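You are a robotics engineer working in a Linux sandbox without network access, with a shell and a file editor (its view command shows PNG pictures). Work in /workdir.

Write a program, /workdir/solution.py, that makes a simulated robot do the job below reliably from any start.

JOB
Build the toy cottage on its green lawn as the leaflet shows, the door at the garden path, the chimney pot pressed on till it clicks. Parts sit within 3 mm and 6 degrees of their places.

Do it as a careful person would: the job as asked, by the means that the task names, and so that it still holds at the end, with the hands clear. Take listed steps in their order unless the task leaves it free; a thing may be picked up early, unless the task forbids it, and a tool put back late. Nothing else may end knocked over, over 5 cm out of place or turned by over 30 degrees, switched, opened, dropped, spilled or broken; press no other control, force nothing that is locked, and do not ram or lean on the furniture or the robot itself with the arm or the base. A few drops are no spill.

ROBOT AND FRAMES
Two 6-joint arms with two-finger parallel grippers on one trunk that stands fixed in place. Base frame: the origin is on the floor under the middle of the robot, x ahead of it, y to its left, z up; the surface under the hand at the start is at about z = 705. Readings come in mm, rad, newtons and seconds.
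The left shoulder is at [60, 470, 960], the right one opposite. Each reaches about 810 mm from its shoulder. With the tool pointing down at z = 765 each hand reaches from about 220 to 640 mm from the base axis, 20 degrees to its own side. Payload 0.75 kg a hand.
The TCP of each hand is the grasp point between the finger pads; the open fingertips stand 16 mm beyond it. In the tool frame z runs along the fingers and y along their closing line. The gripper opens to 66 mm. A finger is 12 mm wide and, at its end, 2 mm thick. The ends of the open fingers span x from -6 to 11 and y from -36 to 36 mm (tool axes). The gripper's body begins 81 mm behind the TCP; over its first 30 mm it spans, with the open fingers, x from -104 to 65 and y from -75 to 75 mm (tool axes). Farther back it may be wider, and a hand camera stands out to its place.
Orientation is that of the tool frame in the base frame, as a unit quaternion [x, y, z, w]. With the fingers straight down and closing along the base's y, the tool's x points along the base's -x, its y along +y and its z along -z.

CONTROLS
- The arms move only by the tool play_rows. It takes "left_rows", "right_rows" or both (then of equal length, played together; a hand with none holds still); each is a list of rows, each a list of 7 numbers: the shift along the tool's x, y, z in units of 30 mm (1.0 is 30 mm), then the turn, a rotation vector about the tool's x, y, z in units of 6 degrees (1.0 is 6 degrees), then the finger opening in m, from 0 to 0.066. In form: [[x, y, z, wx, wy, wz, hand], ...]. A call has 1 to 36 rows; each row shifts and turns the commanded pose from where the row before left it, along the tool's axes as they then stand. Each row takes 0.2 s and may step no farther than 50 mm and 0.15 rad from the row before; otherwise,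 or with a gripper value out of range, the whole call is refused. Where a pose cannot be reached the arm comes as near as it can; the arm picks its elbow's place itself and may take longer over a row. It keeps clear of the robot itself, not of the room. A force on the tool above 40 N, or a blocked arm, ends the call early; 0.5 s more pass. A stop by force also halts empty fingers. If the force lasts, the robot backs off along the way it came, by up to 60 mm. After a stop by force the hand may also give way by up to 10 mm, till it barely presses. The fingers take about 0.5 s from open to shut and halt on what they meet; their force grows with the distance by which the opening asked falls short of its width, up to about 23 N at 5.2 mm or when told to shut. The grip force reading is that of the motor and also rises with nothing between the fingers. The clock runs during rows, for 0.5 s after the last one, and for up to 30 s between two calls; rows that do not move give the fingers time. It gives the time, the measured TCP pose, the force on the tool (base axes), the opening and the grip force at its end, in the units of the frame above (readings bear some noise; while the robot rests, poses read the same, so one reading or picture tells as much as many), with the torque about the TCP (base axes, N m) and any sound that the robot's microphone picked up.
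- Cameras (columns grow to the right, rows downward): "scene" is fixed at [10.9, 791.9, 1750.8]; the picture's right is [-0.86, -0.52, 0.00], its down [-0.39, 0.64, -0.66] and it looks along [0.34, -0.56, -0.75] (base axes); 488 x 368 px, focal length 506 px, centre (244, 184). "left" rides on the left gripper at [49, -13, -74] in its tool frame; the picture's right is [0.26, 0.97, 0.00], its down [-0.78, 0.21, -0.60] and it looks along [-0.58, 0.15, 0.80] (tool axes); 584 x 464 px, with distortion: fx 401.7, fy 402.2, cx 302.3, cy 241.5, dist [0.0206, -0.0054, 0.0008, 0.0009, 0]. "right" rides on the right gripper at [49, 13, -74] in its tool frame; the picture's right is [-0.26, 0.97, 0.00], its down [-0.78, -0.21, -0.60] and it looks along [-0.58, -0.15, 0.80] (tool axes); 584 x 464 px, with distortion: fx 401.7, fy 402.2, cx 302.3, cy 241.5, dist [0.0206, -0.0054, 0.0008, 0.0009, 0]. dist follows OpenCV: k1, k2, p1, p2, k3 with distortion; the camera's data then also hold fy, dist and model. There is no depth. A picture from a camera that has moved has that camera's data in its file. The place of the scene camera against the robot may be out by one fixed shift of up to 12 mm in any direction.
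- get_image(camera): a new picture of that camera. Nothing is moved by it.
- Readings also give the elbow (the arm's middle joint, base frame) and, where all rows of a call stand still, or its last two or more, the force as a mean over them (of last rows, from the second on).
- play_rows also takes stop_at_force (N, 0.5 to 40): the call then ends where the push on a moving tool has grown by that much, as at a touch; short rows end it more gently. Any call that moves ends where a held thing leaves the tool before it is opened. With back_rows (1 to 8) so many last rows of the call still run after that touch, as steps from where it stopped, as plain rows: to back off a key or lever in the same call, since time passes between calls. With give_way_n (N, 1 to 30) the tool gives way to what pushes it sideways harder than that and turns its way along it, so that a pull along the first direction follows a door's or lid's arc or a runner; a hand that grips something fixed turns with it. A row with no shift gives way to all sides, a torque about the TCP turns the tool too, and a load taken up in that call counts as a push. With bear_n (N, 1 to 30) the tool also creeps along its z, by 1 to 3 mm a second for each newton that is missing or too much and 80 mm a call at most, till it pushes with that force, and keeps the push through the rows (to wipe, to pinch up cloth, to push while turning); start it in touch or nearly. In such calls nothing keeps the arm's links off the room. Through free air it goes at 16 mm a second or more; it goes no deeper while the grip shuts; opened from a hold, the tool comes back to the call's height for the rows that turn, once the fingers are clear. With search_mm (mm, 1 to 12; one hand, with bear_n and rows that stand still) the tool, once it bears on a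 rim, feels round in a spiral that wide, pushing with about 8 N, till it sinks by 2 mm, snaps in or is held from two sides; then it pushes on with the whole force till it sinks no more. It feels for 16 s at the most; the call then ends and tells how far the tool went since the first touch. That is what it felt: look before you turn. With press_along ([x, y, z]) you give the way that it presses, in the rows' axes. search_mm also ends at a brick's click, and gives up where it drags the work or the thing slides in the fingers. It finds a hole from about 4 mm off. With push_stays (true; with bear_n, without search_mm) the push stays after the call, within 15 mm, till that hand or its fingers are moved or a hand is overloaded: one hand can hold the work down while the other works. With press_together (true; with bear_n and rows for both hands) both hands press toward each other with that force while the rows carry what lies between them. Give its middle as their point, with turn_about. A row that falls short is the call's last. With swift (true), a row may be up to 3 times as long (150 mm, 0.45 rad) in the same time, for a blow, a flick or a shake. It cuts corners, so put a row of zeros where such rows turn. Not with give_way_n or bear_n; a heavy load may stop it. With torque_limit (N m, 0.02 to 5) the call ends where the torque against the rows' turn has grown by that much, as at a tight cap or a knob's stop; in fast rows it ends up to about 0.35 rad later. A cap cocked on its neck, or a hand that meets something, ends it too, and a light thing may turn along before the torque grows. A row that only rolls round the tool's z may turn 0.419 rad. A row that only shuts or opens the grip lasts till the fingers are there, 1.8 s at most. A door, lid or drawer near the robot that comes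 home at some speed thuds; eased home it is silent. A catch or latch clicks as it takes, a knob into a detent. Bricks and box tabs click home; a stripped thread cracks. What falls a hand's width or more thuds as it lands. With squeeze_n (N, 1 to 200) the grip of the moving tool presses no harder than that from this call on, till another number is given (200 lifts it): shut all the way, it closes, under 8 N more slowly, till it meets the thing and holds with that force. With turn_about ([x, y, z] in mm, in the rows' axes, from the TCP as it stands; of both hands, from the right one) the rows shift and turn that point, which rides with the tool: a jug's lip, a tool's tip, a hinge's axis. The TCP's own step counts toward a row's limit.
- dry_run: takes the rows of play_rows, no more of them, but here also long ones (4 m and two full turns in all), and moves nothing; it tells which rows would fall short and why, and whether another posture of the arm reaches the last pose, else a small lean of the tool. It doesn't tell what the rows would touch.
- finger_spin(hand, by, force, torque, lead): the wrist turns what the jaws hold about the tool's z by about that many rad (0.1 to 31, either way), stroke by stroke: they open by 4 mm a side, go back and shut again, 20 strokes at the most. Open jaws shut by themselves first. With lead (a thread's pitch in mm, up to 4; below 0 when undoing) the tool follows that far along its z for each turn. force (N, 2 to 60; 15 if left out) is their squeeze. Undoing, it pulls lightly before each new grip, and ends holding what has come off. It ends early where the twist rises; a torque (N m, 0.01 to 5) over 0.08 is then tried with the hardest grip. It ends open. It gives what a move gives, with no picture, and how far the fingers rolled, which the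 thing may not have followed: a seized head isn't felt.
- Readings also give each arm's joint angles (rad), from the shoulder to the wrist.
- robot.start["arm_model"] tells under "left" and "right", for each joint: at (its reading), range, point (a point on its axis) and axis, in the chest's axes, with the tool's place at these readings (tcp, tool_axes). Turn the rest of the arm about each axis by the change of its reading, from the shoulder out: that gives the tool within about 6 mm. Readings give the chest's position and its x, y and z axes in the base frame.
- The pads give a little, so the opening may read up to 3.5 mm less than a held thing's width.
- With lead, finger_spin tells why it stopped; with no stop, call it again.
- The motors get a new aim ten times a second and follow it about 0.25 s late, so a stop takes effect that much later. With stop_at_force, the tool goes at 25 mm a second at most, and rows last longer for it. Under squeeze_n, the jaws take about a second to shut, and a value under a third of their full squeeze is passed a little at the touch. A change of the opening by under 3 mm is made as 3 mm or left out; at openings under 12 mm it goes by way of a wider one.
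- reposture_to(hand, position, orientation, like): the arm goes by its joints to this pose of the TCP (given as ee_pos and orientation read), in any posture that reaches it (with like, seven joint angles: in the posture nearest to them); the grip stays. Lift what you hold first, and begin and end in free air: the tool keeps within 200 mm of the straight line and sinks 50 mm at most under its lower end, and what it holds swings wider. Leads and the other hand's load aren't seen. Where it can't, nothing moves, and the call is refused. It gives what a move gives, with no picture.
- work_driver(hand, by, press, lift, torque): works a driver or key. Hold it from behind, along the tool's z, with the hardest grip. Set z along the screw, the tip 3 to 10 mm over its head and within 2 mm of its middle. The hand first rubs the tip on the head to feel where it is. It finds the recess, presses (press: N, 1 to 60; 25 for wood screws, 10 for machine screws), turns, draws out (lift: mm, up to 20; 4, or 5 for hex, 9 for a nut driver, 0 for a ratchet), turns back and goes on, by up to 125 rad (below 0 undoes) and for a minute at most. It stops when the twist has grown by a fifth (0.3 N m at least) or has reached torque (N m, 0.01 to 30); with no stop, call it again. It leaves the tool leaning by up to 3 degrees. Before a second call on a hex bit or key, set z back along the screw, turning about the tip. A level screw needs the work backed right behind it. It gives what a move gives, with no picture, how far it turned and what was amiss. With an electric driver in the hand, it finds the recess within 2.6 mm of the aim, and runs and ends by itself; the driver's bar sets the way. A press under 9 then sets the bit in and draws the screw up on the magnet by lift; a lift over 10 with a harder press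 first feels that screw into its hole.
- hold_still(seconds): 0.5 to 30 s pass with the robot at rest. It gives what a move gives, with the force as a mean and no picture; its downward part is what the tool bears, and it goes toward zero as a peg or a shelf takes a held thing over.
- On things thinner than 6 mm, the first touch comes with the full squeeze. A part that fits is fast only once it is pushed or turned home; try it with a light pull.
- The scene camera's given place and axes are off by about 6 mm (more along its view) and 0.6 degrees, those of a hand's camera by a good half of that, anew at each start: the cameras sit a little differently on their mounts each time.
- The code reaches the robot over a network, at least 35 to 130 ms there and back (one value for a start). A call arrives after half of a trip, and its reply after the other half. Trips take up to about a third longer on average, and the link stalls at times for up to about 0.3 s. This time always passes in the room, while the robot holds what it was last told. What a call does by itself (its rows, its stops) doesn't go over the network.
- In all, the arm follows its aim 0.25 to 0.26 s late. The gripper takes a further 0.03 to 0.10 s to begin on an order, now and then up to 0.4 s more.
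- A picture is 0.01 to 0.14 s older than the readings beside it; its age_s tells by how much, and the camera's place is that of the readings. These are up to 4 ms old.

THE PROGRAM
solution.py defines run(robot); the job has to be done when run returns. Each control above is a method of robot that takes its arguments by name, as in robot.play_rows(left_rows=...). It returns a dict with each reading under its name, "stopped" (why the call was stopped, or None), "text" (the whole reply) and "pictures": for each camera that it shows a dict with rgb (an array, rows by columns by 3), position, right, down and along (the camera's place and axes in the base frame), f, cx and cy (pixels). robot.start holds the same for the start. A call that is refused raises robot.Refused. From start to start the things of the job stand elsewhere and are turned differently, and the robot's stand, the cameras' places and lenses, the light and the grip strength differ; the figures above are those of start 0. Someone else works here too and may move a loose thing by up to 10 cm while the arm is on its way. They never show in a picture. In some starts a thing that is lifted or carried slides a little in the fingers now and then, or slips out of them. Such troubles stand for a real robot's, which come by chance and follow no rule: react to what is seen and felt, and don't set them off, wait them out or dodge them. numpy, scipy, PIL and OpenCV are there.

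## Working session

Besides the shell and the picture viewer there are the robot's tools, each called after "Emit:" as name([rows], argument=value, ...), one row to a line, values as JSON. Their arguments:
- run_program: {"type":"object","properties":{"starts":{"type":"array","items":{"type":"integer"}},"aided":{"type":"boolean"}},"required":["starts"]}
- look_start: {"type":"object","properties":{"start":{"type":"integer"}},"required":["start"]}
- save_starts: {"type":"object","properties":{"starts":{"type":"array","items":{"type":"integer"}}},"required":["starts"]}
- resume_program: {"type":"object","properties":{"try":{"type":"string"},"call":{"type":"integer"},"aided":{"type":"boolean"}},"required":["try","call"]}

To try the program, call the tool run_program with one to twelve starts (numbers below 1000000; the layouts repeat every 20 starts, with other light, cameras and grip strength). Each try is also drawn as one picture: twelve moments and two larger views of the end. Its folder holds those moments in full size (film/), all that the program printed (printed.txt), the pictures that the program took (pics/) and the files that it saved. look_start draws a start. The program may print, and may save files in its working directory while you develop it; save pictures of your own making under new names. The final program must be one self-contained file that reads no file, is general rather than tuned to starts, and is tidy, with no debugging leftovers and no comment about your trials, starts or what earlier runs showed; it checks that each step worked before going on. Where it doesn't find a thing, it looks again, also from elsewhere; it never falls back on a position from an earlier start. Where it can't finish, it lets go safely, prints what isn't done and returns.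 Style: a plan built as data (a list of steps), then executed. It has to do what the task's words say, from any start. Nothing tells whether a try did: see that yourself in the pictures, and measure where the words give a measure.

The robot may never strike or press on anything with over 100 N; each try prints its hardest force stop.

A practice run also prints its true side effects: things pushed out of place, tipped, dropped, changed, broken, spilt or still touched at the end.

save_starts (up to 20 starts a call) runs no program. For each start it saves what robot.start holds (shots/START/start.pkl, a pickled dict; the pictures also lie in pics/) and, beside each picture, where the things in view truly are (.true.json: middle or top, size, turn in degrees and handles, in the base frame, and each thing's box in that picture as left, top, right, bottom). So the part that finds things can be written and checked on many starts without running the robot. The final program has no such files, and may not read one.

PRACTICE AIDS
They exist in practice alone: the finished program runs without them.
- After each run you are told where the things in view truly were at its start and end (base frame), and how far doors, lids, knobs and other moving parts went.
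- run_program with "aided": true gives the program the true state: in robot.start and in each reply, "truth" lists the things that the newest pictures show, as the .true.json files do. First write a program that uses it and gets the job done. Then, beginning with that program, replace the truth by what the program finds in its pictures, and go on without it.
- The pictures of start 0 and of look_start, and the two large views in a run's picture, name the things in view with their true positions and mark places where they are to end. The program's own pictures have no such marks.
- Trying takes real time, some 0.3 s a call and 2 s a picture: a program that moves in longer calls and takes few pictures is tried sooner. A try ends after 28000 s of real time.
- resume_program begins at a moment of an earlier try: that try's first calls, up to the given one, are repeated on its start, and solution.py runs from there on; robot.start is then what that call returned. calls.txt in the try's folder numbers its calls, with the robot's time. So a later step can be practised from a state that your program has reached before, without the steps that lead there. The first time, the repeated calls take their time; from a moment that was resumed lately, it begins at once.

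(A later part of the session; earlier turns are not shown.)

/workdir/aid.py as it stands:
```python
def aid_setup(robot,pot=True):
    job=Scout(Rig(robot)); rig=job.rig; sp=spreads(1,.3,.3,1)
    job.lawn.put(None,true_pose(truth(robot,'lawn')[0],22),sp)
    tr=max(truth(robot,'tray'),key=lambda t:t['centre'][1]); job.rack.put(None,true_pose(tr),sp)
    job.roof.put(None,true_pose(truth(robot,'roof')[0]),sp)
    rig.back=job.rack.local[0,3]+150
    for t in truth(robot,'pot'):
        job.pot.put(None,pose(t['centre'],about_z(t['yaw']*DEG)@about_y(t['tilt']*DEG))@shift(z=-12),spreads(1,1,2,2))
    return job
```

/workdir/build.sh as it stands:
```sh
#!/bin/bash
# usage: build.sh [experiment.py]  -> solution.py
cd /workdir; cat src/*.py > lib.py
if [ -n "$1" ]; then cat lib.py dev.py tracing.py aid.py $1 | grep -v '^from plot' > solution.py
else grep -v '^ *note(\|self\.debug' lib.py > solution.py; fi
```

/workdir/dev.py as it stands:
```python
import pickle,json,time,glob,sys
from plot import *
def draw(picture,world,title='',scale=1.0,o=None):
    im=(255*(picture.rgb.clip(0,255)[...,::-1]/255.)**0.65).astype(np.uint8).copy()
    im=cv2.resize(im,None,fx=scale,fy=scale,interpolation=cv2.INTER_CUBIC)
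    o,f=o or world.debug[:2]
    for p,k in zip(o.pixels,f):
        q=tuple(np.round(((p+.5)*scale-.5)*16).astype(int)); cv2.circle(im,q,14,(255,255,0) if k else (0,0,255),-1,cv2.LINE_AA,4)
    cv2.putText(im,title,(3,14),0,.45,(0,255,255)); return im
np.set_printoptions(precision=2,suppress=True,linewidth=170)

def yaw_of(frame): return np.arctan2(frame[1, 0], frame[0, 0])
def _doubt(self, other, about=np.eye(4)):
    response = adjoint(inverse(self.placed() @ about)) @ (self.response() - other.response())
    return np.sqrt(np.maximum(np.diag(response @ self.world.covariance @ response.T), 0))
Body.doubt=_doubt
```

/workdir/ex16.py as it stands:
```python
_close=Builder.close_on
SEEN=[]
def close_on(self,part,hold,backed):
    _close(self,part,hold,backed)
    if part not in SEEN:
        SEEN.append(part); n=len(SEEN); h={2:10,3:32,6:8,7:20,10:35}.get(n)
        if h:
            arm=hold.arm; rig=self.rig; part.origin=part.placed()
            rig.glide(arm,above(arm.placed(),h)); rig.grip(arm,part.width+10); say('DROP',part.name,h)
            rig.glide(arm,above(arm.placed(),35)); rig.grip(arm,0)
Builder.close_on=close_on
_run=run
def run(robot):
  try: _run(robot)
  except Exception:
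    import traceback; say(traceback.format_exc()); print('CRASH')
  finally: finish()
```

```bash
cd /workdir && for d in runs/0[3-4]*; do n=$(grep -v "The cottage is built" $d/printed.txt | sort | uniq -c | tr '\n' ';' | cut -c1-200); [ -n "$n" ] && echo "$d $n"; done | tail -70; ./build.sh ex16.py
```

```text
runs/030_start100       1 post: the post has not gone in;
runs/030_start108       1 roof: the roof is not where it was;
runs/031_start108       1 roof: the roof is not where it was;
runs/031_start31       1 roof: the roof is not where it was;
runs/032_start110       1 Gave up: no hand gets the roof to its place.;      1 Not done: set the roof on; find the chimney pot; set the pot on the chimney; press the pot on till it clicks; check the cottage;      1 blu
runs/032_start111       1 Gave up: the right arm was stopped: stopped in row 3 (right hand): the force on the tool passed its limit at 42 N (the readings are from after the stop); the commanded pose is now the measured
runs/032_start112       1 Gave up: no hand gets the roof to its place.;      1 Not done: set the roof on; find the chimney pot; set the pot on the chimney; press the pot on till it clicks; check the cottage;      1 blu
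runs/033_start110       1 blue panel: the blue panel is not where it was;      1 post: the lawn is not where it was;      1 post: the post is not where it was;      1 pot: the lawn is not where it was;      1 roof: the
runs/033_start111       1 blue panel: the blue panel is not where it was;      1 post: the lawn is not where it was;      1 post: the post is not where it was;      1 roof: the lawn is not where it was;      1 roof: th
runs/033_start112       1 blue panel: the blue panel is not where it was;      1 post: the lawn is not where it was;      1 post: the post is not where it was;      1 pot: the lawn is not where it was;      1 roof: the
runs/034_start113       2 post: the post is not held as it has to be;      1 pot: the pot is not held as it has to be;      2 white panel: the white panel is not held as it has to be;      1 yellow panel: the yellow pa
runs/034_start115       2 post: the post is not held as it has to be;      1 pot: the pot is not held as it has to be;      2 white panel: the white panel is not held as it has to be;
runs/034_start116       1 Gave up: no hand reaches both the pot and its place.;      1 Not done: set the pot on the chimney; press the pot on till it clicks; check the cottage;      2 post: the post is not held as it h
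runs/036_start113       1 Gave up: no hand reaches both the yellow panel and its place.;      1 Not done: slide in the door at the path; set the roof on; find the chimney pot; set the pot on the chimney; press the pot 
runs/036_start117       1 white panel: the right arm was stopped: stopped (right hand): the force on the tool passed its limit at 42 N (the readings are from after the stop); the commanded pose is now the measured one;
runs/036_start129       4 post: the left arm finds no free way;
runs/036_start133       1 roof: the right arm was stopped: stopped in row 8 (right hand): the held thing left the tool; the commanded pose is now the measured one;
runs/037_start100       1 blue panel: the blue panel is not held as it has to be;      1 post: the post is not held as it has to be;      1 pot: the pot is not held as it has to be;      1 roof: the roof is not held as
runs/037_start113       1 blue panel: the blue panel is not held as it has to be;      1 post: the post is not held as it has to be;      1 pot: the pot is not held as it has to be;      1 roof: the roof is not held as
runs/037_start129       1 Gave up: no hand reaches both the post and its place.;      1 Not done: stand post 2 in a socket; stand post 3 in a socket; stand post 4 in a socket; slide in the back wall; slide in one side 
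runs/038_start129       1 blue panel: the blue panel is not held as it has to be;      1 post: the post is not held as it has to be;      1 pot: the pot is not held as it has to be;      1 roof: the roof is not held as
runs/039_start200       2 roof: the left arm finds no free way;      1 roof: the roof is not where it was;      1 yellow panel: the left arm was stopped: stopped in row 8 (left hand): the held thing left the tool; the 
runs/039_start211       1 pot: the pot is not where it was;
runs/041_start306       1 post: the post has not gone in;
runs/041_start310       1 roof: the right arm was stopped: stopped in row 9 (right hand): the held thing left the tool; the commanded pose is now the measured one;
runs/041_start316       1 roof: the right arm was stopped: stopped (right hand): the held thing left the tool; the commanded pose is now the measured one;
runs/043_start5106       1 post: the post has not gone in;
runs/045_start400       1 roof: the roof has not gone in;
runs/045_start404       1 Gave up: no hand reaches both the post and its place.;      1 Not done: stand post 1 in a socket; stand post 2 in a socket; stand post 3 in a socket; stand post 4 in a socket; slide in the bac
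runs/045_start409       1 pot: the pot is not where it was;
runs/045_start5214       1 yellow panel: the left arm was stopped: stopped in row 8 (left hand): the held thing left the tool; the commanded pose is now the measured one;
runs/046_start401       3 post: the post stands on the rim of its socket;
runs/046_start404       3 post: the post stands on the rim of its socket;
runs/046_start409       3 post: the post stands on the rim of its socket;
runs/046_start415       3 post: the post stands on the rim of its socket;
```

Emit:
run_program(starts=[404,412,417], aided=true)

```text
start 404: the program ran to its end; ended at 719 s after 672 calls; force stops 0; side effects: none; picture: runs/047_start404/film.png
truly, at the start (base frame, mm): cottage lawn middle [346.0, -18.0, 716.0], turned 109.0 degrees; grooved corner post middle [297.0, 200.0, 760.0], turned -95.0 degrees; grooved corner post middle [349.0, 196.0, 760.0], turned -95.0 degrees; grooved corner post middle [401.0, 192.0, 760.0], turned -95.0 degrees; grooved corner post middle [452.0, 188.0, 760.0], turned -95.0 degrees; cottage blue window panel middle [413.0, 331.0, 748.0], turned -95.0 degrees; cottage short side panel middle [305.0, 340.0, 748.0], turned -95.0 degrees; cottage short side panel middle [467.0, 327.0, 748.0], turned -95.0 degrees; cottage yellow door panel middle [359.0, 336.0, 748.0], turned -95.0 degrees; cottage roof middle [415.0, -283.0, 752.0], turned -79.0 degrees; chimney pot middle [298.0, -302.0, 720.0], turned -56.0 degrees; wooden play tray middle [382.0, 289.0, 716.0], turned -95.0 degrees; leaflet middle [693.0, 143.0, 838.0], turned -86.0 degrees
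truly, at the end (base frame, mm): cottage lawn middle [346.0, -18.0, 716.0], turned 109.0 degrees; grooved corner post middle [327.0, -83.0, 761.0], turned 19.0 degrees; grooved corner post middle [290.0, 21.0, 761.0], turned -161.0 degrees; cottage blue window panel middle [308.0, -32.0, 764.0], turned -70.0 degrees; cottage roof middle [346.0, -18.0, 843.0], turned -71.0 degrees; chimney pot middle [347.0, -18.0, 888.0], turned -96.0 degrees; wooden play tray middle [394.0, -307.0, 712.0], turned -93.0 degrees; wooden play tray middle [388.0, 289.0, 716.0], turned -95.0 degrees; green hexagon block middle [608.0, -449.0, 724.0], turned -39.0 degrees; blue cylinder block middle [608.0, -343.0, 724.0], turned -73.0 degrees; yellow triangle block middle [635.0, -393.0, 724.0], turned -56.0 degrees; red cube block middle [630.0, -290.0, 721.0], turned -90.0 degrees; blue stacking ring middle [585.0, -220.0, 714.0], turned -90.0 degrees; glockenspiel mallet middle [512.0, -620.0, 713.0], turned -90.0 degrees; toy glockenspiel middle [600.0, -620.0, 718.0], turned -90.0 degrees
truly, parts that move: left birch drawer slides from 0 (shut) to 304 (open) mm: 0 at the start, 0 to 0 on the way, 0 at the end; top grey drawer slides from 0 (shut) to 296 (open) mm: 0 at the start, 0 to 0 on the way, 0 at the end
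post: the post is not held as it has to be
post: the post is not held as it has to be
white panel: the white panel is not held as it has to be
white panel: the white panel is not held as it has to be
white panel: the white panel is caught
pot: the pot is not held as it has to be
The cottage is built.

start 412: the program ran to its end; ended at 620 s after 589 calls; force stops 0; side effects: none; picture: runs/047_start412/film.png
truly, at the start (base frame, mm): cottage lawn middle [473.0, 45.0, 716.0], turned 77.0 degrees; grooved corner post middle [407.0, 285.0, 760.0], turned -90.0 degrees; grooved corner post middle [459.0, 285.0, 760.0], turned -90.0 degrees; grooved corner post middle [511.0, 285.0, 760.0], turned -90.0 degrees; grooved corner post middle [563.0, 285.0, 760.0], turned -90.0 degrees; cottage blue window panel middle [512.0, 425.0, 748.0], turned -90.0 degrees; cottage short side panel middle [404.0, 425.0, 748.0], turned -90.0 degrees; cottage short side panel middle [566.0, 425.0, 748.0], turned -90.0 degrees; cottage yellow door panel middle [458.0, 425.0, 748.0], turned -90.0 degrees; cottage roof middle [519.0, -216.0, 752.0], turned -100.0 degrees; chimney pot middle [388.0, -162.0, 720.0], turned -145.0 degrees; wooden play tray middle [485.0, 380.0, 716.0], turned -90.0 degrees; wooden play tray middle [485.0, -245.0, 712.0], turned -92.0 degrees; left birch drawer middle [481.0, 94.0, 591.0], slid to 0.0 (shut 0.0, open 304.0)
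truly, at the end (base frame, mm): cottage lawn middle [473.0, 45.0, 716.0], turned 77.0 degrees; cottage roof middle [472.0, 46.0, 843.0], turned -103.0 degrees; chimney pot middle [472.0, 46.0, 888.0], turned 38.0 degrees; wooden play tray middle [484.0, 380.0, 716.0], turned -90.0 degrees; wooden play tray middle [487.0, -245.0, 712.0], turned -93.0 degrees; glockenspiel mallet middle [612.0, -520.0, 713.0], turned -90.0 degrees
truly, parts that move: left birch drawer slides from 0 (shut) to 304 (open) mm: 0 at the start, 0 to 0 on the way, 0 at the end; top grey drawer slides from 0 (shut) to 296 (open) mm: 0 at the start, 0 to 0 on the way, 0 at the end
post: the post is not held as it has to be
post: the post is not held as it has to be
white panel: the white panel is not held as it has to be
white panel: the white panel is not held as it has to be
pot: the pot is not held as it has to be
pot: the pot is not where it was
The cottage is built.

start 417: the program ran to its end; ended at 703 s after 623 calls; force stops 0; side effects: none; picture: runs/047_start417/film.png
truly, at the start (base frame, mm): cottage lawn middle [498.0, 21.0, 716.0], turned 20.0 degrees; grooved corner post middle [409.0, 245.0, 760.0], turned -93.0 degrees; grooved corner post middle [461.0, 242.0, 760.0], turned -93.0 degrees; grooved corner post middle [513.0, 240.0, 760.0], turned -93.0 degrees; grooved corner post middle [565.0, 237.0, 760.0], turned -93.0 degrees; cottage blue window panel middle [521.0, 379.0, 748.0], turned -93.0 degrees; cottage short side panel middle [413.0, 385.0, 748.0], turned -93.0 degrees; cottage short side panel middle [575.0, 377.0, 748.0], turned -93.0 degrees; cottage yellow door panel middle [467.0, 382.0, 748.0], turned -93.0 degrees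; cottage roof middle [522.0, -257.0, 752.0], turned -78.0 degrees; chimney pot middle [398.0, -301.0, 720.0], turned 60.0 degrees; wooden play tray middle [492.0, 336.0, 716.0], turned -93.0 degrees; wooden play tray middle [501.0, -281.0, 712.0], turned -92.0 degrees; left birch drawer middle [481.0, 44.0, 591.0], slid to 0.0 (shut 0.0, open 304.0)
truly, at the end (base frame, mm): cottage lawn middle [498.0, 21.0, 716.0], turned 20.0 degrees; cottage roof middle [499.0, 21.0, 843.0], turned 20.0 degrees; chimney pot middle [499.0, 21.0, 888.0], turned -137.0 degrees; wooden play tray middle [489.0, 336.0, 716.0], turned -93.0 degrees; wooden play tray middle [501.0, -281.0, 712.0], turned -92.0 degrees; middle birch drawer middle [481.0, -378.0, 591.0], slid to 0.0 (shut 0.0, open 304.0)
truly, parts that move: left birch drawer slides from 0 (shut) to 304 (open) mm: 0 at the start, 0 to 0 on the way, 0 at the end; middle birch drawer slides from 0 (shut) to 304 (open) mm: 0 at the start, 0 to 0 on the way, 0 at the end; top grey drawer slides from 0 (shut) to 296 (open) mm: 0 at the start, 0 to 0 on the way, 0 at the end
post: the post is not held as it has to be
post: the post is not held as it has to be
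white panel: the white panel is not held as it has to be
white panel: the white panel is not held as it has to be
pot: the pot is not held as it has to be
The cottage is built.
```

```bash
cd /workdir && for r in 045_start5214 039_start200 036_start133; do echo == $r; grep -n -B4 -A28 "left the tool" runs/$r/trace.txt | grep -v "^.*match d" | cut -c1-200 | head -32; done; sed -n '/def glide/,/def hone/p' src/f_rig.py
```

```text
== 045_start5214
228-pickup left 0.3 [  2.91   0.    76.5    0.   172.     0.  ]
231-gripped 3.9 [ 0.1  -0.47 -1.17  0.03 -0.04  0.23]
232:  call 344 play_rows stopped stopped in row 8 (left hand): the held thing left the tool; the commanded pose is now the measured one ['stopped in row 8 (left hand): the held thing left the tool; th
233:TROUBLE the left arm was stopped: stopped in row 8 (left hand): the held thing left the tool; the commanded pose is now the measured one
236-   spot yellow panel 0.43 [373. 346. 746.] [ 0.   -0.01  1.  ] 84 0.90/29
239-   spot yellow panel 0.48 [372. 347. 748.] [ 0. -0.  1.] 84 0.58/96
240-pickup left 0.3 [  -2.91    0.     76.5  -179.56    0.     12.56]
243-gripped 4.4 [ 0.79 -0.7  -0.34  0.34 -0.14 -0.03]
246-put left 0.2 [  2.95  -0.    75.75   0.05 171.73   0.39]
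247-vantage [-0.46  0.61  1.58 -1.03  1.12 -2.74]
252-align 0 [0.13 0.03 8.75 0.13 0.07 0.06]
255-align 1 [1.05 0.22 0.15 0.01 0.11 0.05]
256-ease [ 0.18  0.21 -0.09 -0.1  -0.23  0.03] [ 2.2 -5.2  5.4]
257-ease [-1.05 -0.63  0.47 -0.04 -0.14  0.12] [ 11.1 -21.5  -1.4]
258-ease [ 1.49  0.15 -1.56 -0.16  0.49 -0.05] [-9.5 19.7 -2.6]
259-ease [ 0.28 -0.17 -0.96 -0.04  0.53 -0.04] [-10.5  21.1  -2.3]
== 039_start200
247-pickup left 0.4 [ -6.52   0.    74.49 178.25  -0.    25.05]
250-gripped 3.8 [-0.03 -0.08  0.09 -0.02  0.06 -0.01]
251:  call 363 play_rows stopped stopped in row 8 (left hand): the held thing left the tool; the commanded pose is now the measured one ['stopped in row 8 (left hand): the held thing left the tool; th
252:TROUBLE the left arm was stopped: stopped in row 8 (left hand): the held thing left the tool; the commanded pose is now the measured one
255-   spot yellow panel 0.34 [403. 342. 746.] [ 0. -0.  1.] 89 1.00/48
258-   spot yellow panel 0.53 [403. 342. 748.] [0. 0. 1.] 89 1.00/95
259-pickup left 0.4 [   6.52    0.     74.49   -0.   -164.     -0.  ]
262-gripped 3.8 [-0.01 -0.    0.59  0.1  -0.05  0.24]
264-put left 0.2 [  -6.39    0.05   74.15 -178.1    -0.02  -25.62]
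265-vantage [-0.48  0.88  0.94 -0.59  1.56  1.73]
270-align 0 [1.35 0.42 7.79 0.1  0.18 0.34]
273-align 1 [0.16 0.83 0.74 0.14 0.01 0.17]
274-ease [ 0.45 -0.32 -0.15  0.15 -0.36 -0.27] [ 4.5 -4.4  3.7]
275-ease [-0.69 -0.87  0.19  0.09 -0.22  0.17] [ 15.7 -18.   -1.8]
276-ease [-0.06  1.21 -1.05 -0.33  0.57 -0.25] [-12.7  16.1  -1. ]
277-ease [ 0.16  0.6  -0.63 -0.17  0.5  -0.01] [-12.1  14.7  -0.8]
280-entered [-0.12  0.47 73.17 -0.13  0.38 -0.35]
== 036_start133
280-pickup right 0.4 [   6.79    0.     70.45   -0.   -164.     -0.  ]
283-gripped 27.5 [ 0.58  0.5  -0.17 -0.17  0.11  0.1 ]
284:  call 384 play_rows stopped stopped in row 8 (right hand): the held thing left the tool; the commanded pose is now the measured one ['stopped in row 8 (right hand): the held thing left the tool; 
285:TROUBLE the right arm was stopped: stopped in row 8 (right hand): the held thing left the tool; the commanded pose is now the measured one
288-   spot roof 0.74 [ 386. -237.  752.] [-0.   -0.01  1.  ] 104 0.99/140
291-   spot roof 0.74 [ 386. -237.  753.] [ 0. -0.  1.] 104 1.00/190
292-pickup right 0.4 [   6.79    0.     70.45   -0.   -164.     -0.  ]
295-gripped 27.5 [-0.32  0.4   0.38  0.2   0.1  -0.15]
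297-put right 0.2 [  -7.17   -0.05   69.95 -178.16   -0.24  -25.14]
298-vantage [ 0.46  0.54  1.73  1.1   1.05 -1.08]
304-align 0 [1.23 1.7  2.71 0.37 0.55 0.16]
307-align 1 [0.03 0.82 2.06 0.08 0.21 0.19]
308-ease [ 0.91  0.39 -1.18  0.62 -0.54  0.12] [-16.5 -22.7  -4. ]
309-ease [ 0.35 -1.27  1.77 -0.16 -0.04  0.09] [10.2 16.2 -3.7]
312-entered [ 0.23 -0.78  1.51 -0.28 -0.08  0.08]
    def glide(self, arm, target, about=np.eye(4), step=8.0):
        """Moves a frame on the tool straight to the target."""
        posture = arm.true_angles()
        start = arm.chain.tool(posture) @ about
        far, angle = gap(start, target)
        count = int(max(far, 150 * angle) / step) + 1
        goals = []
        for k in range(1, count + 1):
            posture = arm.chain.nearest(blend(start, target, k / count) @ inverse(about), posture)
            goals.append(posture - arm.error_at(posture))
        self.steer(arm, goals)

    def nudge(self, arm, target, about, loose):
        """One small move toward the target. The wrist, which moves by jerks, is used only where it is needed."""
        frame = arm.placed() @ about
        rates = arm.chain.rates(arm.true_angles(), frame) / loose[:, None]
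        miss = to_twist(inverse(frame) @ target) / loose
        used = np.ones(6, bool)
        for _ in range(3):
            change = np.zeros(6)
            change[used] = np.linalg.solve(rates[:, used].T @ rates[:, used] + np.eye(used.sum()) / 0.04 ** 2,
                                           rates[:, used].T @ miss)
            used &= np.abs(change) > np.array([0.4, 0.6, 0.9, 4, 3.5, 5]) * 1e-3
        self.steer(arm, [arm.angles + change * used])

    def hone(self, arm, target, about, loose, tries=6):
```

```bash
cd /workdir && rm -rf old/src_h && cp -r src old/src_h && ./build.sh && awk 'length>120' solution.py; grep -n "note(\|debug\|tw(\|yaw_of\|doubt(" solution.py; python3 -m py_compile solution.py && wc solution.py; python3 -m pyflakes solution.py 2>/dev/null | head; cat src/a_geometry.py src/b_colour.py src/c_z_search.py
```

```text
  2045  11774 103070 solution.py
"""Builds the toy cottage with two soft arms, steered by their hand cameras.

One filter holds the poses of all parts and the calibration of both arms; each picture is matched,
edge by edge, against solid models of the parts. One hand works while the other one watches.
Lengths are in mm; a pose is a 4 x 4 matrix; a twist is a shift followed by a rotation vector.
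"""
import itertools
from collections import namedtuple
from contextlib import contextmanager, suppress

import cv2
import numpy as np
from scipy.spatial import ConvexHull
from scipy.spatial.transform import Rotation

UP = np.array([0.0, 0.0, 1.0])
DOWNWARD = np.diag([-1.0, 1.0, -1.0, 1.0])
DEG = np.pi / 180
TABLE = 705.0


class Trouble(Exception):
    """A step did not work."""


class NoWay(Trouble):
    """An arm can't get to where it should."""


# ---------------------------------------------------------------- poses

def turn(vector):
    return cv2.Rodrigues(np.asarray(vector, float))[0]


def turn_vector(matrix):
    return Rotation.from_matrix(matrix).as_rotvec()


def pose(place=(0, 0, 0), rotation=None):
    result = np.eye(4)
    result[:3, 3] = place
    if rotation is not None:
        result[:3, :3] = rotation
    return result


def shift(x=0.0, y=0.0, z=0.0):
    return pose((x, y, z))


def spin(x=0.0, y=0.0, z=0.0):
    return pose(rotation=turn((x, y, z)))


def about_y(angle):
    return np.array([[np.cos(angle), 0, np.sin(angle)], [0, 1, 0], [-np.sin(angle), 0, np.cos(angle)]])


def about_z(angle):
    return np.array([[np.cos(angle), -np.sin(angle), 0], [np.sin(angle), np.cos(angle), 0], [0, 0, 1]])


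def inverse(frame):
    return pose(-frame[:3, :3].T @ frame[:3, 3], frame[:3, :3].T)


def apply(frame, points):
    return np.asarray(points, float) @ frame[:3, :3].T + frame[:3, 3]


def from_twist(twist):
    return pose(twist[:3], turn(twist[3:]))


def to_twist(frame):
    return np.r_[frame[:3, 3], turn_vector(frame[:3, :3])]


def adjoint(frame):
    """Maps a twist in the frame's own axes to one in its parent's."""
    result = np.zeros((6, 6))
    result[:3, :3] = result[3:, 3:] = frame[:3, :3]
    result[:3, 3:] = np.cross(frame[:3, 3], frame[:3, :3].T).T
    return result


def blend(first, second, share):
    step = turn_vector(second[:3, :3] @ first[:3, :3].T)
    return pose(first[:3, 3] + share * (second[:3, 3] - first[:3, 3]), turn(share * step) @ first[:3, :3])


def gap(first, second):
    """The distance and the angle between two poses."""
    twist = to_twist(inverse(first) @ second)
    return np.linalg.norm(twist[:3]), np.linalg.norm(twist[3:])


def unit(vector):
    return vector / np.maximum(np.linalg.norm(vector, axis=-1, keepdims=True), 1e-12)


# ---------------------------------------------------------------- shapes

class Solid:
    """A convex piece of one colour. Its outline is matched in pictures if it has a weight."""

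    def __init__(self, points, colour, weight=1.0):
        self.points = np.asarray(points, float)
        self.colour, self.weight = colour, weight
        hull = ConvexHull(self.points)
        _, first, face = np.unique(np.round(hull.equations, 4) + 0.0, axis=0, return_index=True,
                                   return_inverse=True)
        self.planes = hull.equations[first]
        self.edges = [(*self.points[np.delete(hull.simplices[i], k)], hull.equations[i, :3], hull.equations[j, :3])
                      for i in range(len(face)) for k, j in enumerate(hull.neighbors[i])
                      if i < j and face[i] != face[j]]


class Shape:
    """Solids that move as one."""

    def __init__(self, solids):
        self.solids = solids
        self.planes = np.vstack([s.planes for s in solids])
        self.starts = np.cumsum([0] + [len(s.planes) for s in solids[:-1]])
        self.colours = np.array([COLOURS.index(s.colour) for s in solids])
        self.weights = np.array([s.weight for s in solids])
        self.middles = np.array([s.points.mean(0) for s in solids])
        self.edges = np.array([e for s in solids for e in s.edges])
        self.owners = np.repeat(np.arange(len(solids)), [len(s.edges) for s in solids])
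        self.points = np.vstack([s.points for s in solids])
        self.low, self.high = self.points.min(0), self.points.max(0)
        self.middle = (self.low + self.high) / 2
        self.radius = np.linalg.norm(self.points - self.middle, axis=1).max()
        beads = np.vstack([np.linspace(a, b, int(np.linalg.norm(b - a) / 4) + 2) for a, b in self.edges[:, :2]])
        self.beads = beads[np.unique(np.round(beads / 7), axis=0, return_index=True)[1]]

    def distances(self, points):
        """About how far each point lies outside the shape."""
        return np.maximum.reduceat(self.planes[:, :3] @ points.T + self.planes[:, 3:], self.starts).min(0)

    def distance(self, other, placed, enough):
        """About how far another shape, placed so in this one's frame, is from it. It tells no more than enough."""
        least = enough
        if np.linalg.norm(apply(placed, other.middle) - self.middle) < self.radius + other.radius + enough:
            for one, beads in ((self, apply(placed, other.beads)), (other, apply(inverse(placed), self.beads))):
                beads = beads[((beads > one.low - enough) & (beads < one.high + enough)).all(1)]
                least = min(least, one.distances(beads).min()) if len(beads) else least
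        return least

    def cast(self, origin, rays):
        """How far each unit ray goes before it meets the shape, and the colour that it meets."""
        far, colour = np.full(len(rays), np.inf), np.zeros(len(rays), int)
        to_middle = self.middle - origin
        near = np.flatnonzero(to_middle @ to_middle - np.maximum(rays @ to_middle, 0) ** 2 < self.radius ** 2)
        if len(near):
            slope = self.planes[:, :3] @ rays[near].T + 1e-12
            reach = -(self.planes[:, :3] @ origin + self.planes[:, 3])[:, None] / slope
            enter = np.maximum.reduceat(np.where(slope < 0, reach, -np.inf), self.starts)
            leave = np.minimum.reduceat(np.where(slope > 0, reach, np.inf), self.starts)
            enter[(enter > leave) | (enter < 1)] = np.inf
            far[near], colour[near] = enter.min(0), self.colours[enter.argmin(0)]
        return far, colour

    def outline(self, eye, angle):
        """Points on the solids' outlines, about that angle apart as seen from the eye.

        Gives the points, the outward normals of their planes of sight, their colours and weights.
        """
        first, last, one, other = self.edges.transpose(1, 0, 2)
        sight = first - eye
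        keep = ((sight * one).sum(1) * (sight * other).sum(1) < 0) & (self.weights[self.owners] > 0)
        first, last, owners = first[keep], last[keep], self.owners[keep]
        normals = unit(np.cross(first - eye, last - first))
        normals *= -np.sign(((self.middles[owners] - eye) * normals).sum(1))[:, None]
        span = np.linalg.norm(unit(first - eye) - unit(last - eye), axis=1) / angle
        counts = np.maximum(np.round(span), 1).astype(int)
        edge = np.repeat(np.arange(len(counts)), counts)
        share = (np.arange(len(edge)) - np.repeat(np.cumsum(counts) - counts, counts) + 0.5) / counts[edge]
        points = first[edge] + share[:, None] * (last - first)[edge]
        weights = self.weights[owners] * np.minimum(span / counts, 1)
        return points, normals[edge], self.colours[owners][edge], weights[edge]


def box(xs, ys, zs):
    return np.array(list(itertools.product(xs, ys, zs)), float)


def disc(radius, heights, x=0.0, y=0.0, sides=24):
    angles = np.arange(sides) * 2 * np.pi / sides
    radius = radius * 2 / (1 + np.cos(np.pi / sides))
    return np.array([(x + radius * np.cos(a), y + radius * np.sin(a), z) for a in angles for z in heights])


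def rounded(half_x, half_y, radius, heights):
    return np.vstack([disc(radius, heights, x * (half_x - radius), y * (half_y - radius), 20)
                      for x, y in CORNERS])


CORNERS = ((1, 1), (-1, 1), (-1, -1), (1, -1))


# ---------------------------------------------------------------- colours

# For each colour: its means of log(R/G), log(B/G) and log(brightness / that of the wood around),
# and their spreads.
COLOUR_MODEL = {
    "wood": [((0.10, -0.50, -0.05), (0.07, 0.09, 0.30)), ((0.20, -0.45, 0.0), (0.07, 0.09, 0.25)),
             ((0.24, -0.62, -0.6), (0.08, 0.12, 0.30))],
    "green": [((-0.50, -0.85, -0.2), (0.13, 0.15, 0.35)), ((-0.55, -1.1, -1.0), (0.16, 0.25, 0.5)),
              ((-0.35, -0.6, 0.0), (0.08, 0.15, 0.3))],
    "brown": [((0.45, -0.55, -0.75), (0.11, 0.15, 0.35)), ((0.35, -0.32, -0.35), (0.08, 0.10, 0.25)),
              ((0.5, -0.6, -1.4), (0.16, 0.2, 0.4)), ((0.27, -0.55, -0.8), (0.09, 0.15, 0.35))],
    "white": [((0.02, -0.13, 0.2), (0.07, 0.10, 0.25)), ((0.10, -0.22, -0.15), (0.07, 0.08, 0.2)),
              ((0.0, -0.2, -0.7), (0.12, 0.14, 0.45))],
    "black": [((0.0, -0.12, -1.1), (0.08, 0.14, 0.45)), ((0.2, -0.2, -1.3), (0.16, 0.14, 0.4)),
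              ((0.03, -0.25, -1.1), (0.08, 0.14, 0.4))],
    "blue": [((-0.65, 0.42, -0.5), (0.25, 0.15, 0.4)), ((-0.25, 0.2, -0.4), (0.15, 0.12, 0.4))],
    "yellow": [((0.2, -1.3, 0.0), (0.08, 0.28, 0.35)), ((0.17, -0.8, 0.0), (0.06, 0.25, 0.4))],
    "red": [((1.0, -0.18, -0.45), (0.2, 0.13, 0.35)), ((0.5, -0.05, 0.1), (0.17, 0.08, 0.3))],
    "orange": [((0.55, -1.1, -0.1), (0.11, 0.25, 0.4)), ((0.42, -0.6, 0.0), (0.1, 0.25, 0.35)),
               ((0.65, -1.0, -1.0), (0.16, 0.35, 0.5))],
    "other": [((0.0, -0.4, -0.4), (1.2, 1.2, 1.5))],
}
COLOURS = list(COLOUR_MODEL)
COLOUR_LOW, COLOUR_HIGH, COLOUR_BINS = np.array([-1.4, -2.2, -2.4]), np.array([1.6, 1.0, 1.2]), (100, 80, 24)


def colour_table():
    """The chance of each colour, over a grid of colour features."""
    grid = np.stack(np.meshgrid(*[low + (np.arange(n) + 0.5) * (high - low) / n for low, high, n
                                  in zip(COLOUR_LOW, COLOUR_HIGH, COLOUR_BINS)], indexing="ij"), -1)
    table = np.stack([np.mean([(1 + (((grid - mean) / spread) ** 2).sum(-1) / 8) ** -5.5 / np.prod(spread)
                               for mean, spread in modes], 0) for modes in COLOUR_MODEL.values()], -1)
    return (table / table.sum(-1, keepdims=True)).reshape(-1, len(COLOURS)).astype(np.float32)


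COLOUR_TABLE = colour_table()


def colour_features(rgb):
    logs = np.log(np.maximum(rgb, 0) + 3)
    return np.stack([logs[..., 0] - logs[..., 1], logs[..., 2] - logs[..., 1],
                     np.log(np.maximum(rgb, 0) @ np.float32([0.4, 0.45, 0.15]) + 3)], -1)


class Picture:
    """An undistorted picture with the means to read colours and edges from it."""

    def __init__(self, data):
        self.rgb = np.asarray(data["rgb"], np.float32)
        self.focal = np.array([data["f"], data.get("fy", data["f"])])
        self.centre = np.array([data["cx"], data["cy"]])
        self.size = np.array(self.rgb.shape[1::-1])
        if "dist" in data:
            lens = np.array([[self.focal[0], 0, self.centre[0]], [0, self.focal[1], self.centre[1]], [0, 0, 1]])
            maps = cv2.initUndistortRectifyMap(lens, np.asarray(data["dist"], float), None, lens,
                                               tuple(map(int, self.size)), cv2.CV_32FC1)
            self.rgb = cv2.remap(self.rgb, *maps, cv2.INTER_CUBIC, borderMode=cv2.BORDER_REPLICATE)
        axes = np.column_stack([data["right"], data["down"], data["along"]])
        self.given = pose(data["position"], Rotation.from_matrix(axes).as_matrix())
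        self.smooth = cv2.GaussianBlur(self.rgb, (0, 0), 1.2)
        self.tint = np.array([0.0, 0.0, 4.6])

    def wood_tint(self):
        """How the features of the table's wood differ from their usual values, if the picture shows enough of it."""
        features = colour_features(self.smooth[::6, ::6])
        rays = self.rays(6 * np.indices(features.shape[:2])[::-1].transpose(1, 2, 0)) @ self.given[:3, :3].T
        ground = self.given[:3, 3] + rays * (TABLE - self.given[2, 3]) / np.minimum(rays[..., 2:], -1e-3)
        wood = features[(np.abs(ground[..., :2] - (480, 0)) < (220, 560)).all(-1)
                        & (np.abs(features[..., :2] - (0.13, -0.525)) < (0.23, 0.325)).all(-1)]
        if len(wood) < 400:
            return None
        return np.median(wood[wood[:, 2] > np.percentile(wood[:, 2], 90) - 0.7], 0) - (0.12, -0.43, -0.05)

    def cells(self, rgb):
        """The rows of the colour table for these RGB values."""
        cell = (colour_features(rgb) - self.tint - COLOUR_LOW) / (COLOUR_HIGH - COLOUR_LOW) * COLOUR_BINS
        return np.ravel_multi_index(tuple(np.moveaxis(cell.astype(int), -1, 0)), COLOUR_BINS, mode="clip")

    def chances(self):
        return COLOUR_TABLE[self.cells(self.smooth)]

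    def project(self, points):
        return points[..., :2] / np.maximum(points[..., 2:], 1e-3) * self.focal + self.centre

    def rays(self, pixels):
        flat = (np.asarray(pixels, float) - self.centre) / self.focal
        return unit(np.concatenate([flat, np.ones_like(flat[..., :1])], -1))

    def holds(self, pixels, margin=6):
        return ((pixels > margin) & (pixels < self.size - 1 - margin)).all(-1)

    def find_edges(self, pixels, normals, inner, outer, reach, keep=3):
        """For each outline point, the offsets along its normal of the edges that suit it best, and how well."""
        steps = np.arange(-reach - 4, reach + 5)
        lines = pixels[:, None] + steps[:, None] * normals[:, None]
        along = normals[:, None, ::-1] * (1, -1)
        profile = np.mean([cv2.remap(self.rgb, (lines + k * along).astype(np.float32), None, cv2.INTER_LINEAR,
                                     borderMode=cv2.BORDER_REPLICATE) for k in (-2, -1, 0, 1, 2)], 0)
        calm = cv2.GaussianBlur(profile, (5, 1), 0.8)
        slope = np.linalg.norm(calm[:, 2:] - calm[:, :-2], axis=2)
        before, here, after = slope[:, 2:-4], slope[:, 3:-3], slope[:, 4:-2]
        offsets = steps[4:-4] + np.clip((before - after) / (2 * (before - 2 * here + after) - 1e-6), -0.5, 0.5)
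        cells = self.cells(cv2.blur(profile, (3, 1)))
        inside, outside = cells[:, 1:-7], cells[:, 7:-1]
        own = COLOUR_TABLE[inside, inner[:, None]] - COLOUR_TABLE[outside, inner[:, None]]
        behind = COLOUR_TABLE[outside, outer[:, None]] - COLOUR_TABLE[inside, outer[:, None]]
        suits = np.clip(own, 0, 1) ** 0.5 * (0.7 + 0.3 * np.clip(behind, -1, 1))
        contrast = here / (calm[:, 4:-4].mean(2) + 15)
        peaks = (here >= before) & (here > after) & self.holds(lines[:, 4:-4], 4)
        suits *= np.clip(contrast / 0.12 - 0.3, 0, 1) * peaks
        best = np.argsort(-suits, axis=1)[:, :keep]
        return np.take_along_axis(offsets, best, 1), np.take_along_axis(suits, best, 1)


Find = namedtuple("Find", "score placed")


class Search:
    """Finds where a shape would explain those colours of a picture that nothing known explains."""

    STRIDE = 2

    def __init__(self, world, picture, camera, without):
        self.picture, self.view = picture, camera.placed()
        self.eye = self.view[:3, 3]
        chances = picture.chances()[::self.STRIDE, ::self.STRIDE]
        pixels = np.indices(chances.shape[:2])[::-1].reshape(2, -1).T * self.STRIDE
        far, colour = world.cast(self.eye, self.rays(pixels), without)
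        known = (np.isfinite(far) & (colour != COLOURS.index("wood"))).reshape(chances.shape[:2])
        self.open = ~known * (1 - chances[..., COLOURS.index("black")])
        self.chances = chances * ~known[..., None]

    def rays(self, pixels):
        return self.picture.rays(pixels) @ self.view[:3, :3].T

    def pixels(self, points):
        return self.picture.project((points - self.eye) @ self.view[:3, :3])

    def seeds(self, colour, height):
        """Points at that height, behind the patches of the colour, the largest first."""
        patches = cv2.morphologyEx(np.uint8(self.chances[..., colour] > 0.5), cv2.MORPH_OPEN, np.ones((2, 2)))
        _, _, stats, middles = cv2.connectedComponentsWithStats(patches)
        rays = self.rays(middles[1:][np.argsort(-stats[1:, cv2.CC_STAT_AREA])] * self.STRIDE)
        rays = rays[rays[:, 2] < -0.2]
        return self.eye + rays * (height - self.eye[2]) / rays[:, 2:]

    def template(self, shape, placed, key):
        """Points that sample the shape's picture and a rim around it, their colours, and what each counts for."""
        corners = self.pixels(apply(placed, shape.points))
        pitch = min(np.sqrt(np.prod(np.ptp(corners, axis=0) + 4) / 500), max(5.0, np.ptp(corners, axis=0).max() / 70))
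        grid = np.stack(np.meshgrid(*map(np.arange, corners.min(0) - 2 * pitch, corners.max(0) + 3 * pitch,
                                         [pitch] * 2)), -1)
        rays, back = self.rays(grid.reshape(-1, 2)), inverse(placed)
        far, colours = shape.cast(apply(back, self.eye), rays @ back[:3, :3].T)
        inside = np.isfinite(far)
        used = cv2.dilate(np.uint8(inside.reshape(grid.shape[:2])), np.ones((3, 3))).ravel() > 0
        far = np.where(inside, far, np.linalg.norm(apply(placed, shape.middle) - self.eye))
        colours = np.where(inside, colours, key)
        counts = np.where(inside, 1.0, -0.7) / np.sqrt(np.bincount(colours, inside)[colours] + 1)
        return (self.eye + rays * far[:, None])[used], colours[used], counts[used] / max(counts[inside].sum(), 1)

    def slide(self, shape, placed, key, span, blurred=None):
        """The best fit among level shifts of up to the span. On a blurred picture only the inside counts."""
        points, colours, counts = self.template(shape, placed, key)
        steps = np.linspace(-span, span, 5 if blurred is None else 9)
        shifts = box(steps, steps, (0,))
        pixels = self.pixels(points + shifts[:, None])
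        shown = self.picture.holds(pixels, 1)
        columns, rows = np.moveaxis((pixels / self.STRIDE + 0.5).astype(int) * shown[..., None], -1, 0)
        areas = np.maximum(counts, 0)
        if blurred is None:
            scores = shown * self.chances[rows, columns, colours] @ counts
            scores -= 0.2 * shown * self.open[rows, columns] @ areas
        else:
            scores = shown * blurred[rows, columns, colours] @ areas
        return Find(scores.max(), pose(shifts[scores.argmax()]) @ placed)

    def places(self, shape, colour, rest, turns, allowed):
        """The best fits, the very best first. The shape lies as at rest, but shifted and turned."""
        key = COLOURS.index(colour)
        anchor = apply(rest, shape.middles[shape.colours == key].mean(0))
        span, rough, found = 0.4 * shape.radius, [], []
        blurred = cv2.GaussianBlur(self.chances, (0, 0),
                                   span / 8 * self.picture.focal[0] / (self.eye[2] - anchor[2]) / self.STRIDE)
        for seed in [seed for seed in self.seeds(key, anchor[2]) if allowed(seed)][:6]:
            fits = [self.slide(shape, pose(seed, about_z(yaw)) @ pose(-anchor) @ rest, key, span, blurred)
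                    for yaw in np.arange(0, 360 / turns, 15) * DEG]
            rough += sorted(fits, key=lambda fit: -fit.score)[:3]
        for fit in sorted(rough, key=lambda fit: -fit.score)[:9]:
            for step in (1 / 4, 1 / 8, 1 / 20):
                middle = pose(apply(fit.placed, shape.middle))
                fit = max((self.slide(shape, middle @ spin(z=way * step * 26 * DEG) @ inverse(middle) @ fit.placed, key,
                                      step * span) for way in (-1, 0, 1)), key=lambda fit: fit.score)
            found.append(fit)
        return sorted(found, key=lambda fit: -fit.score)
```

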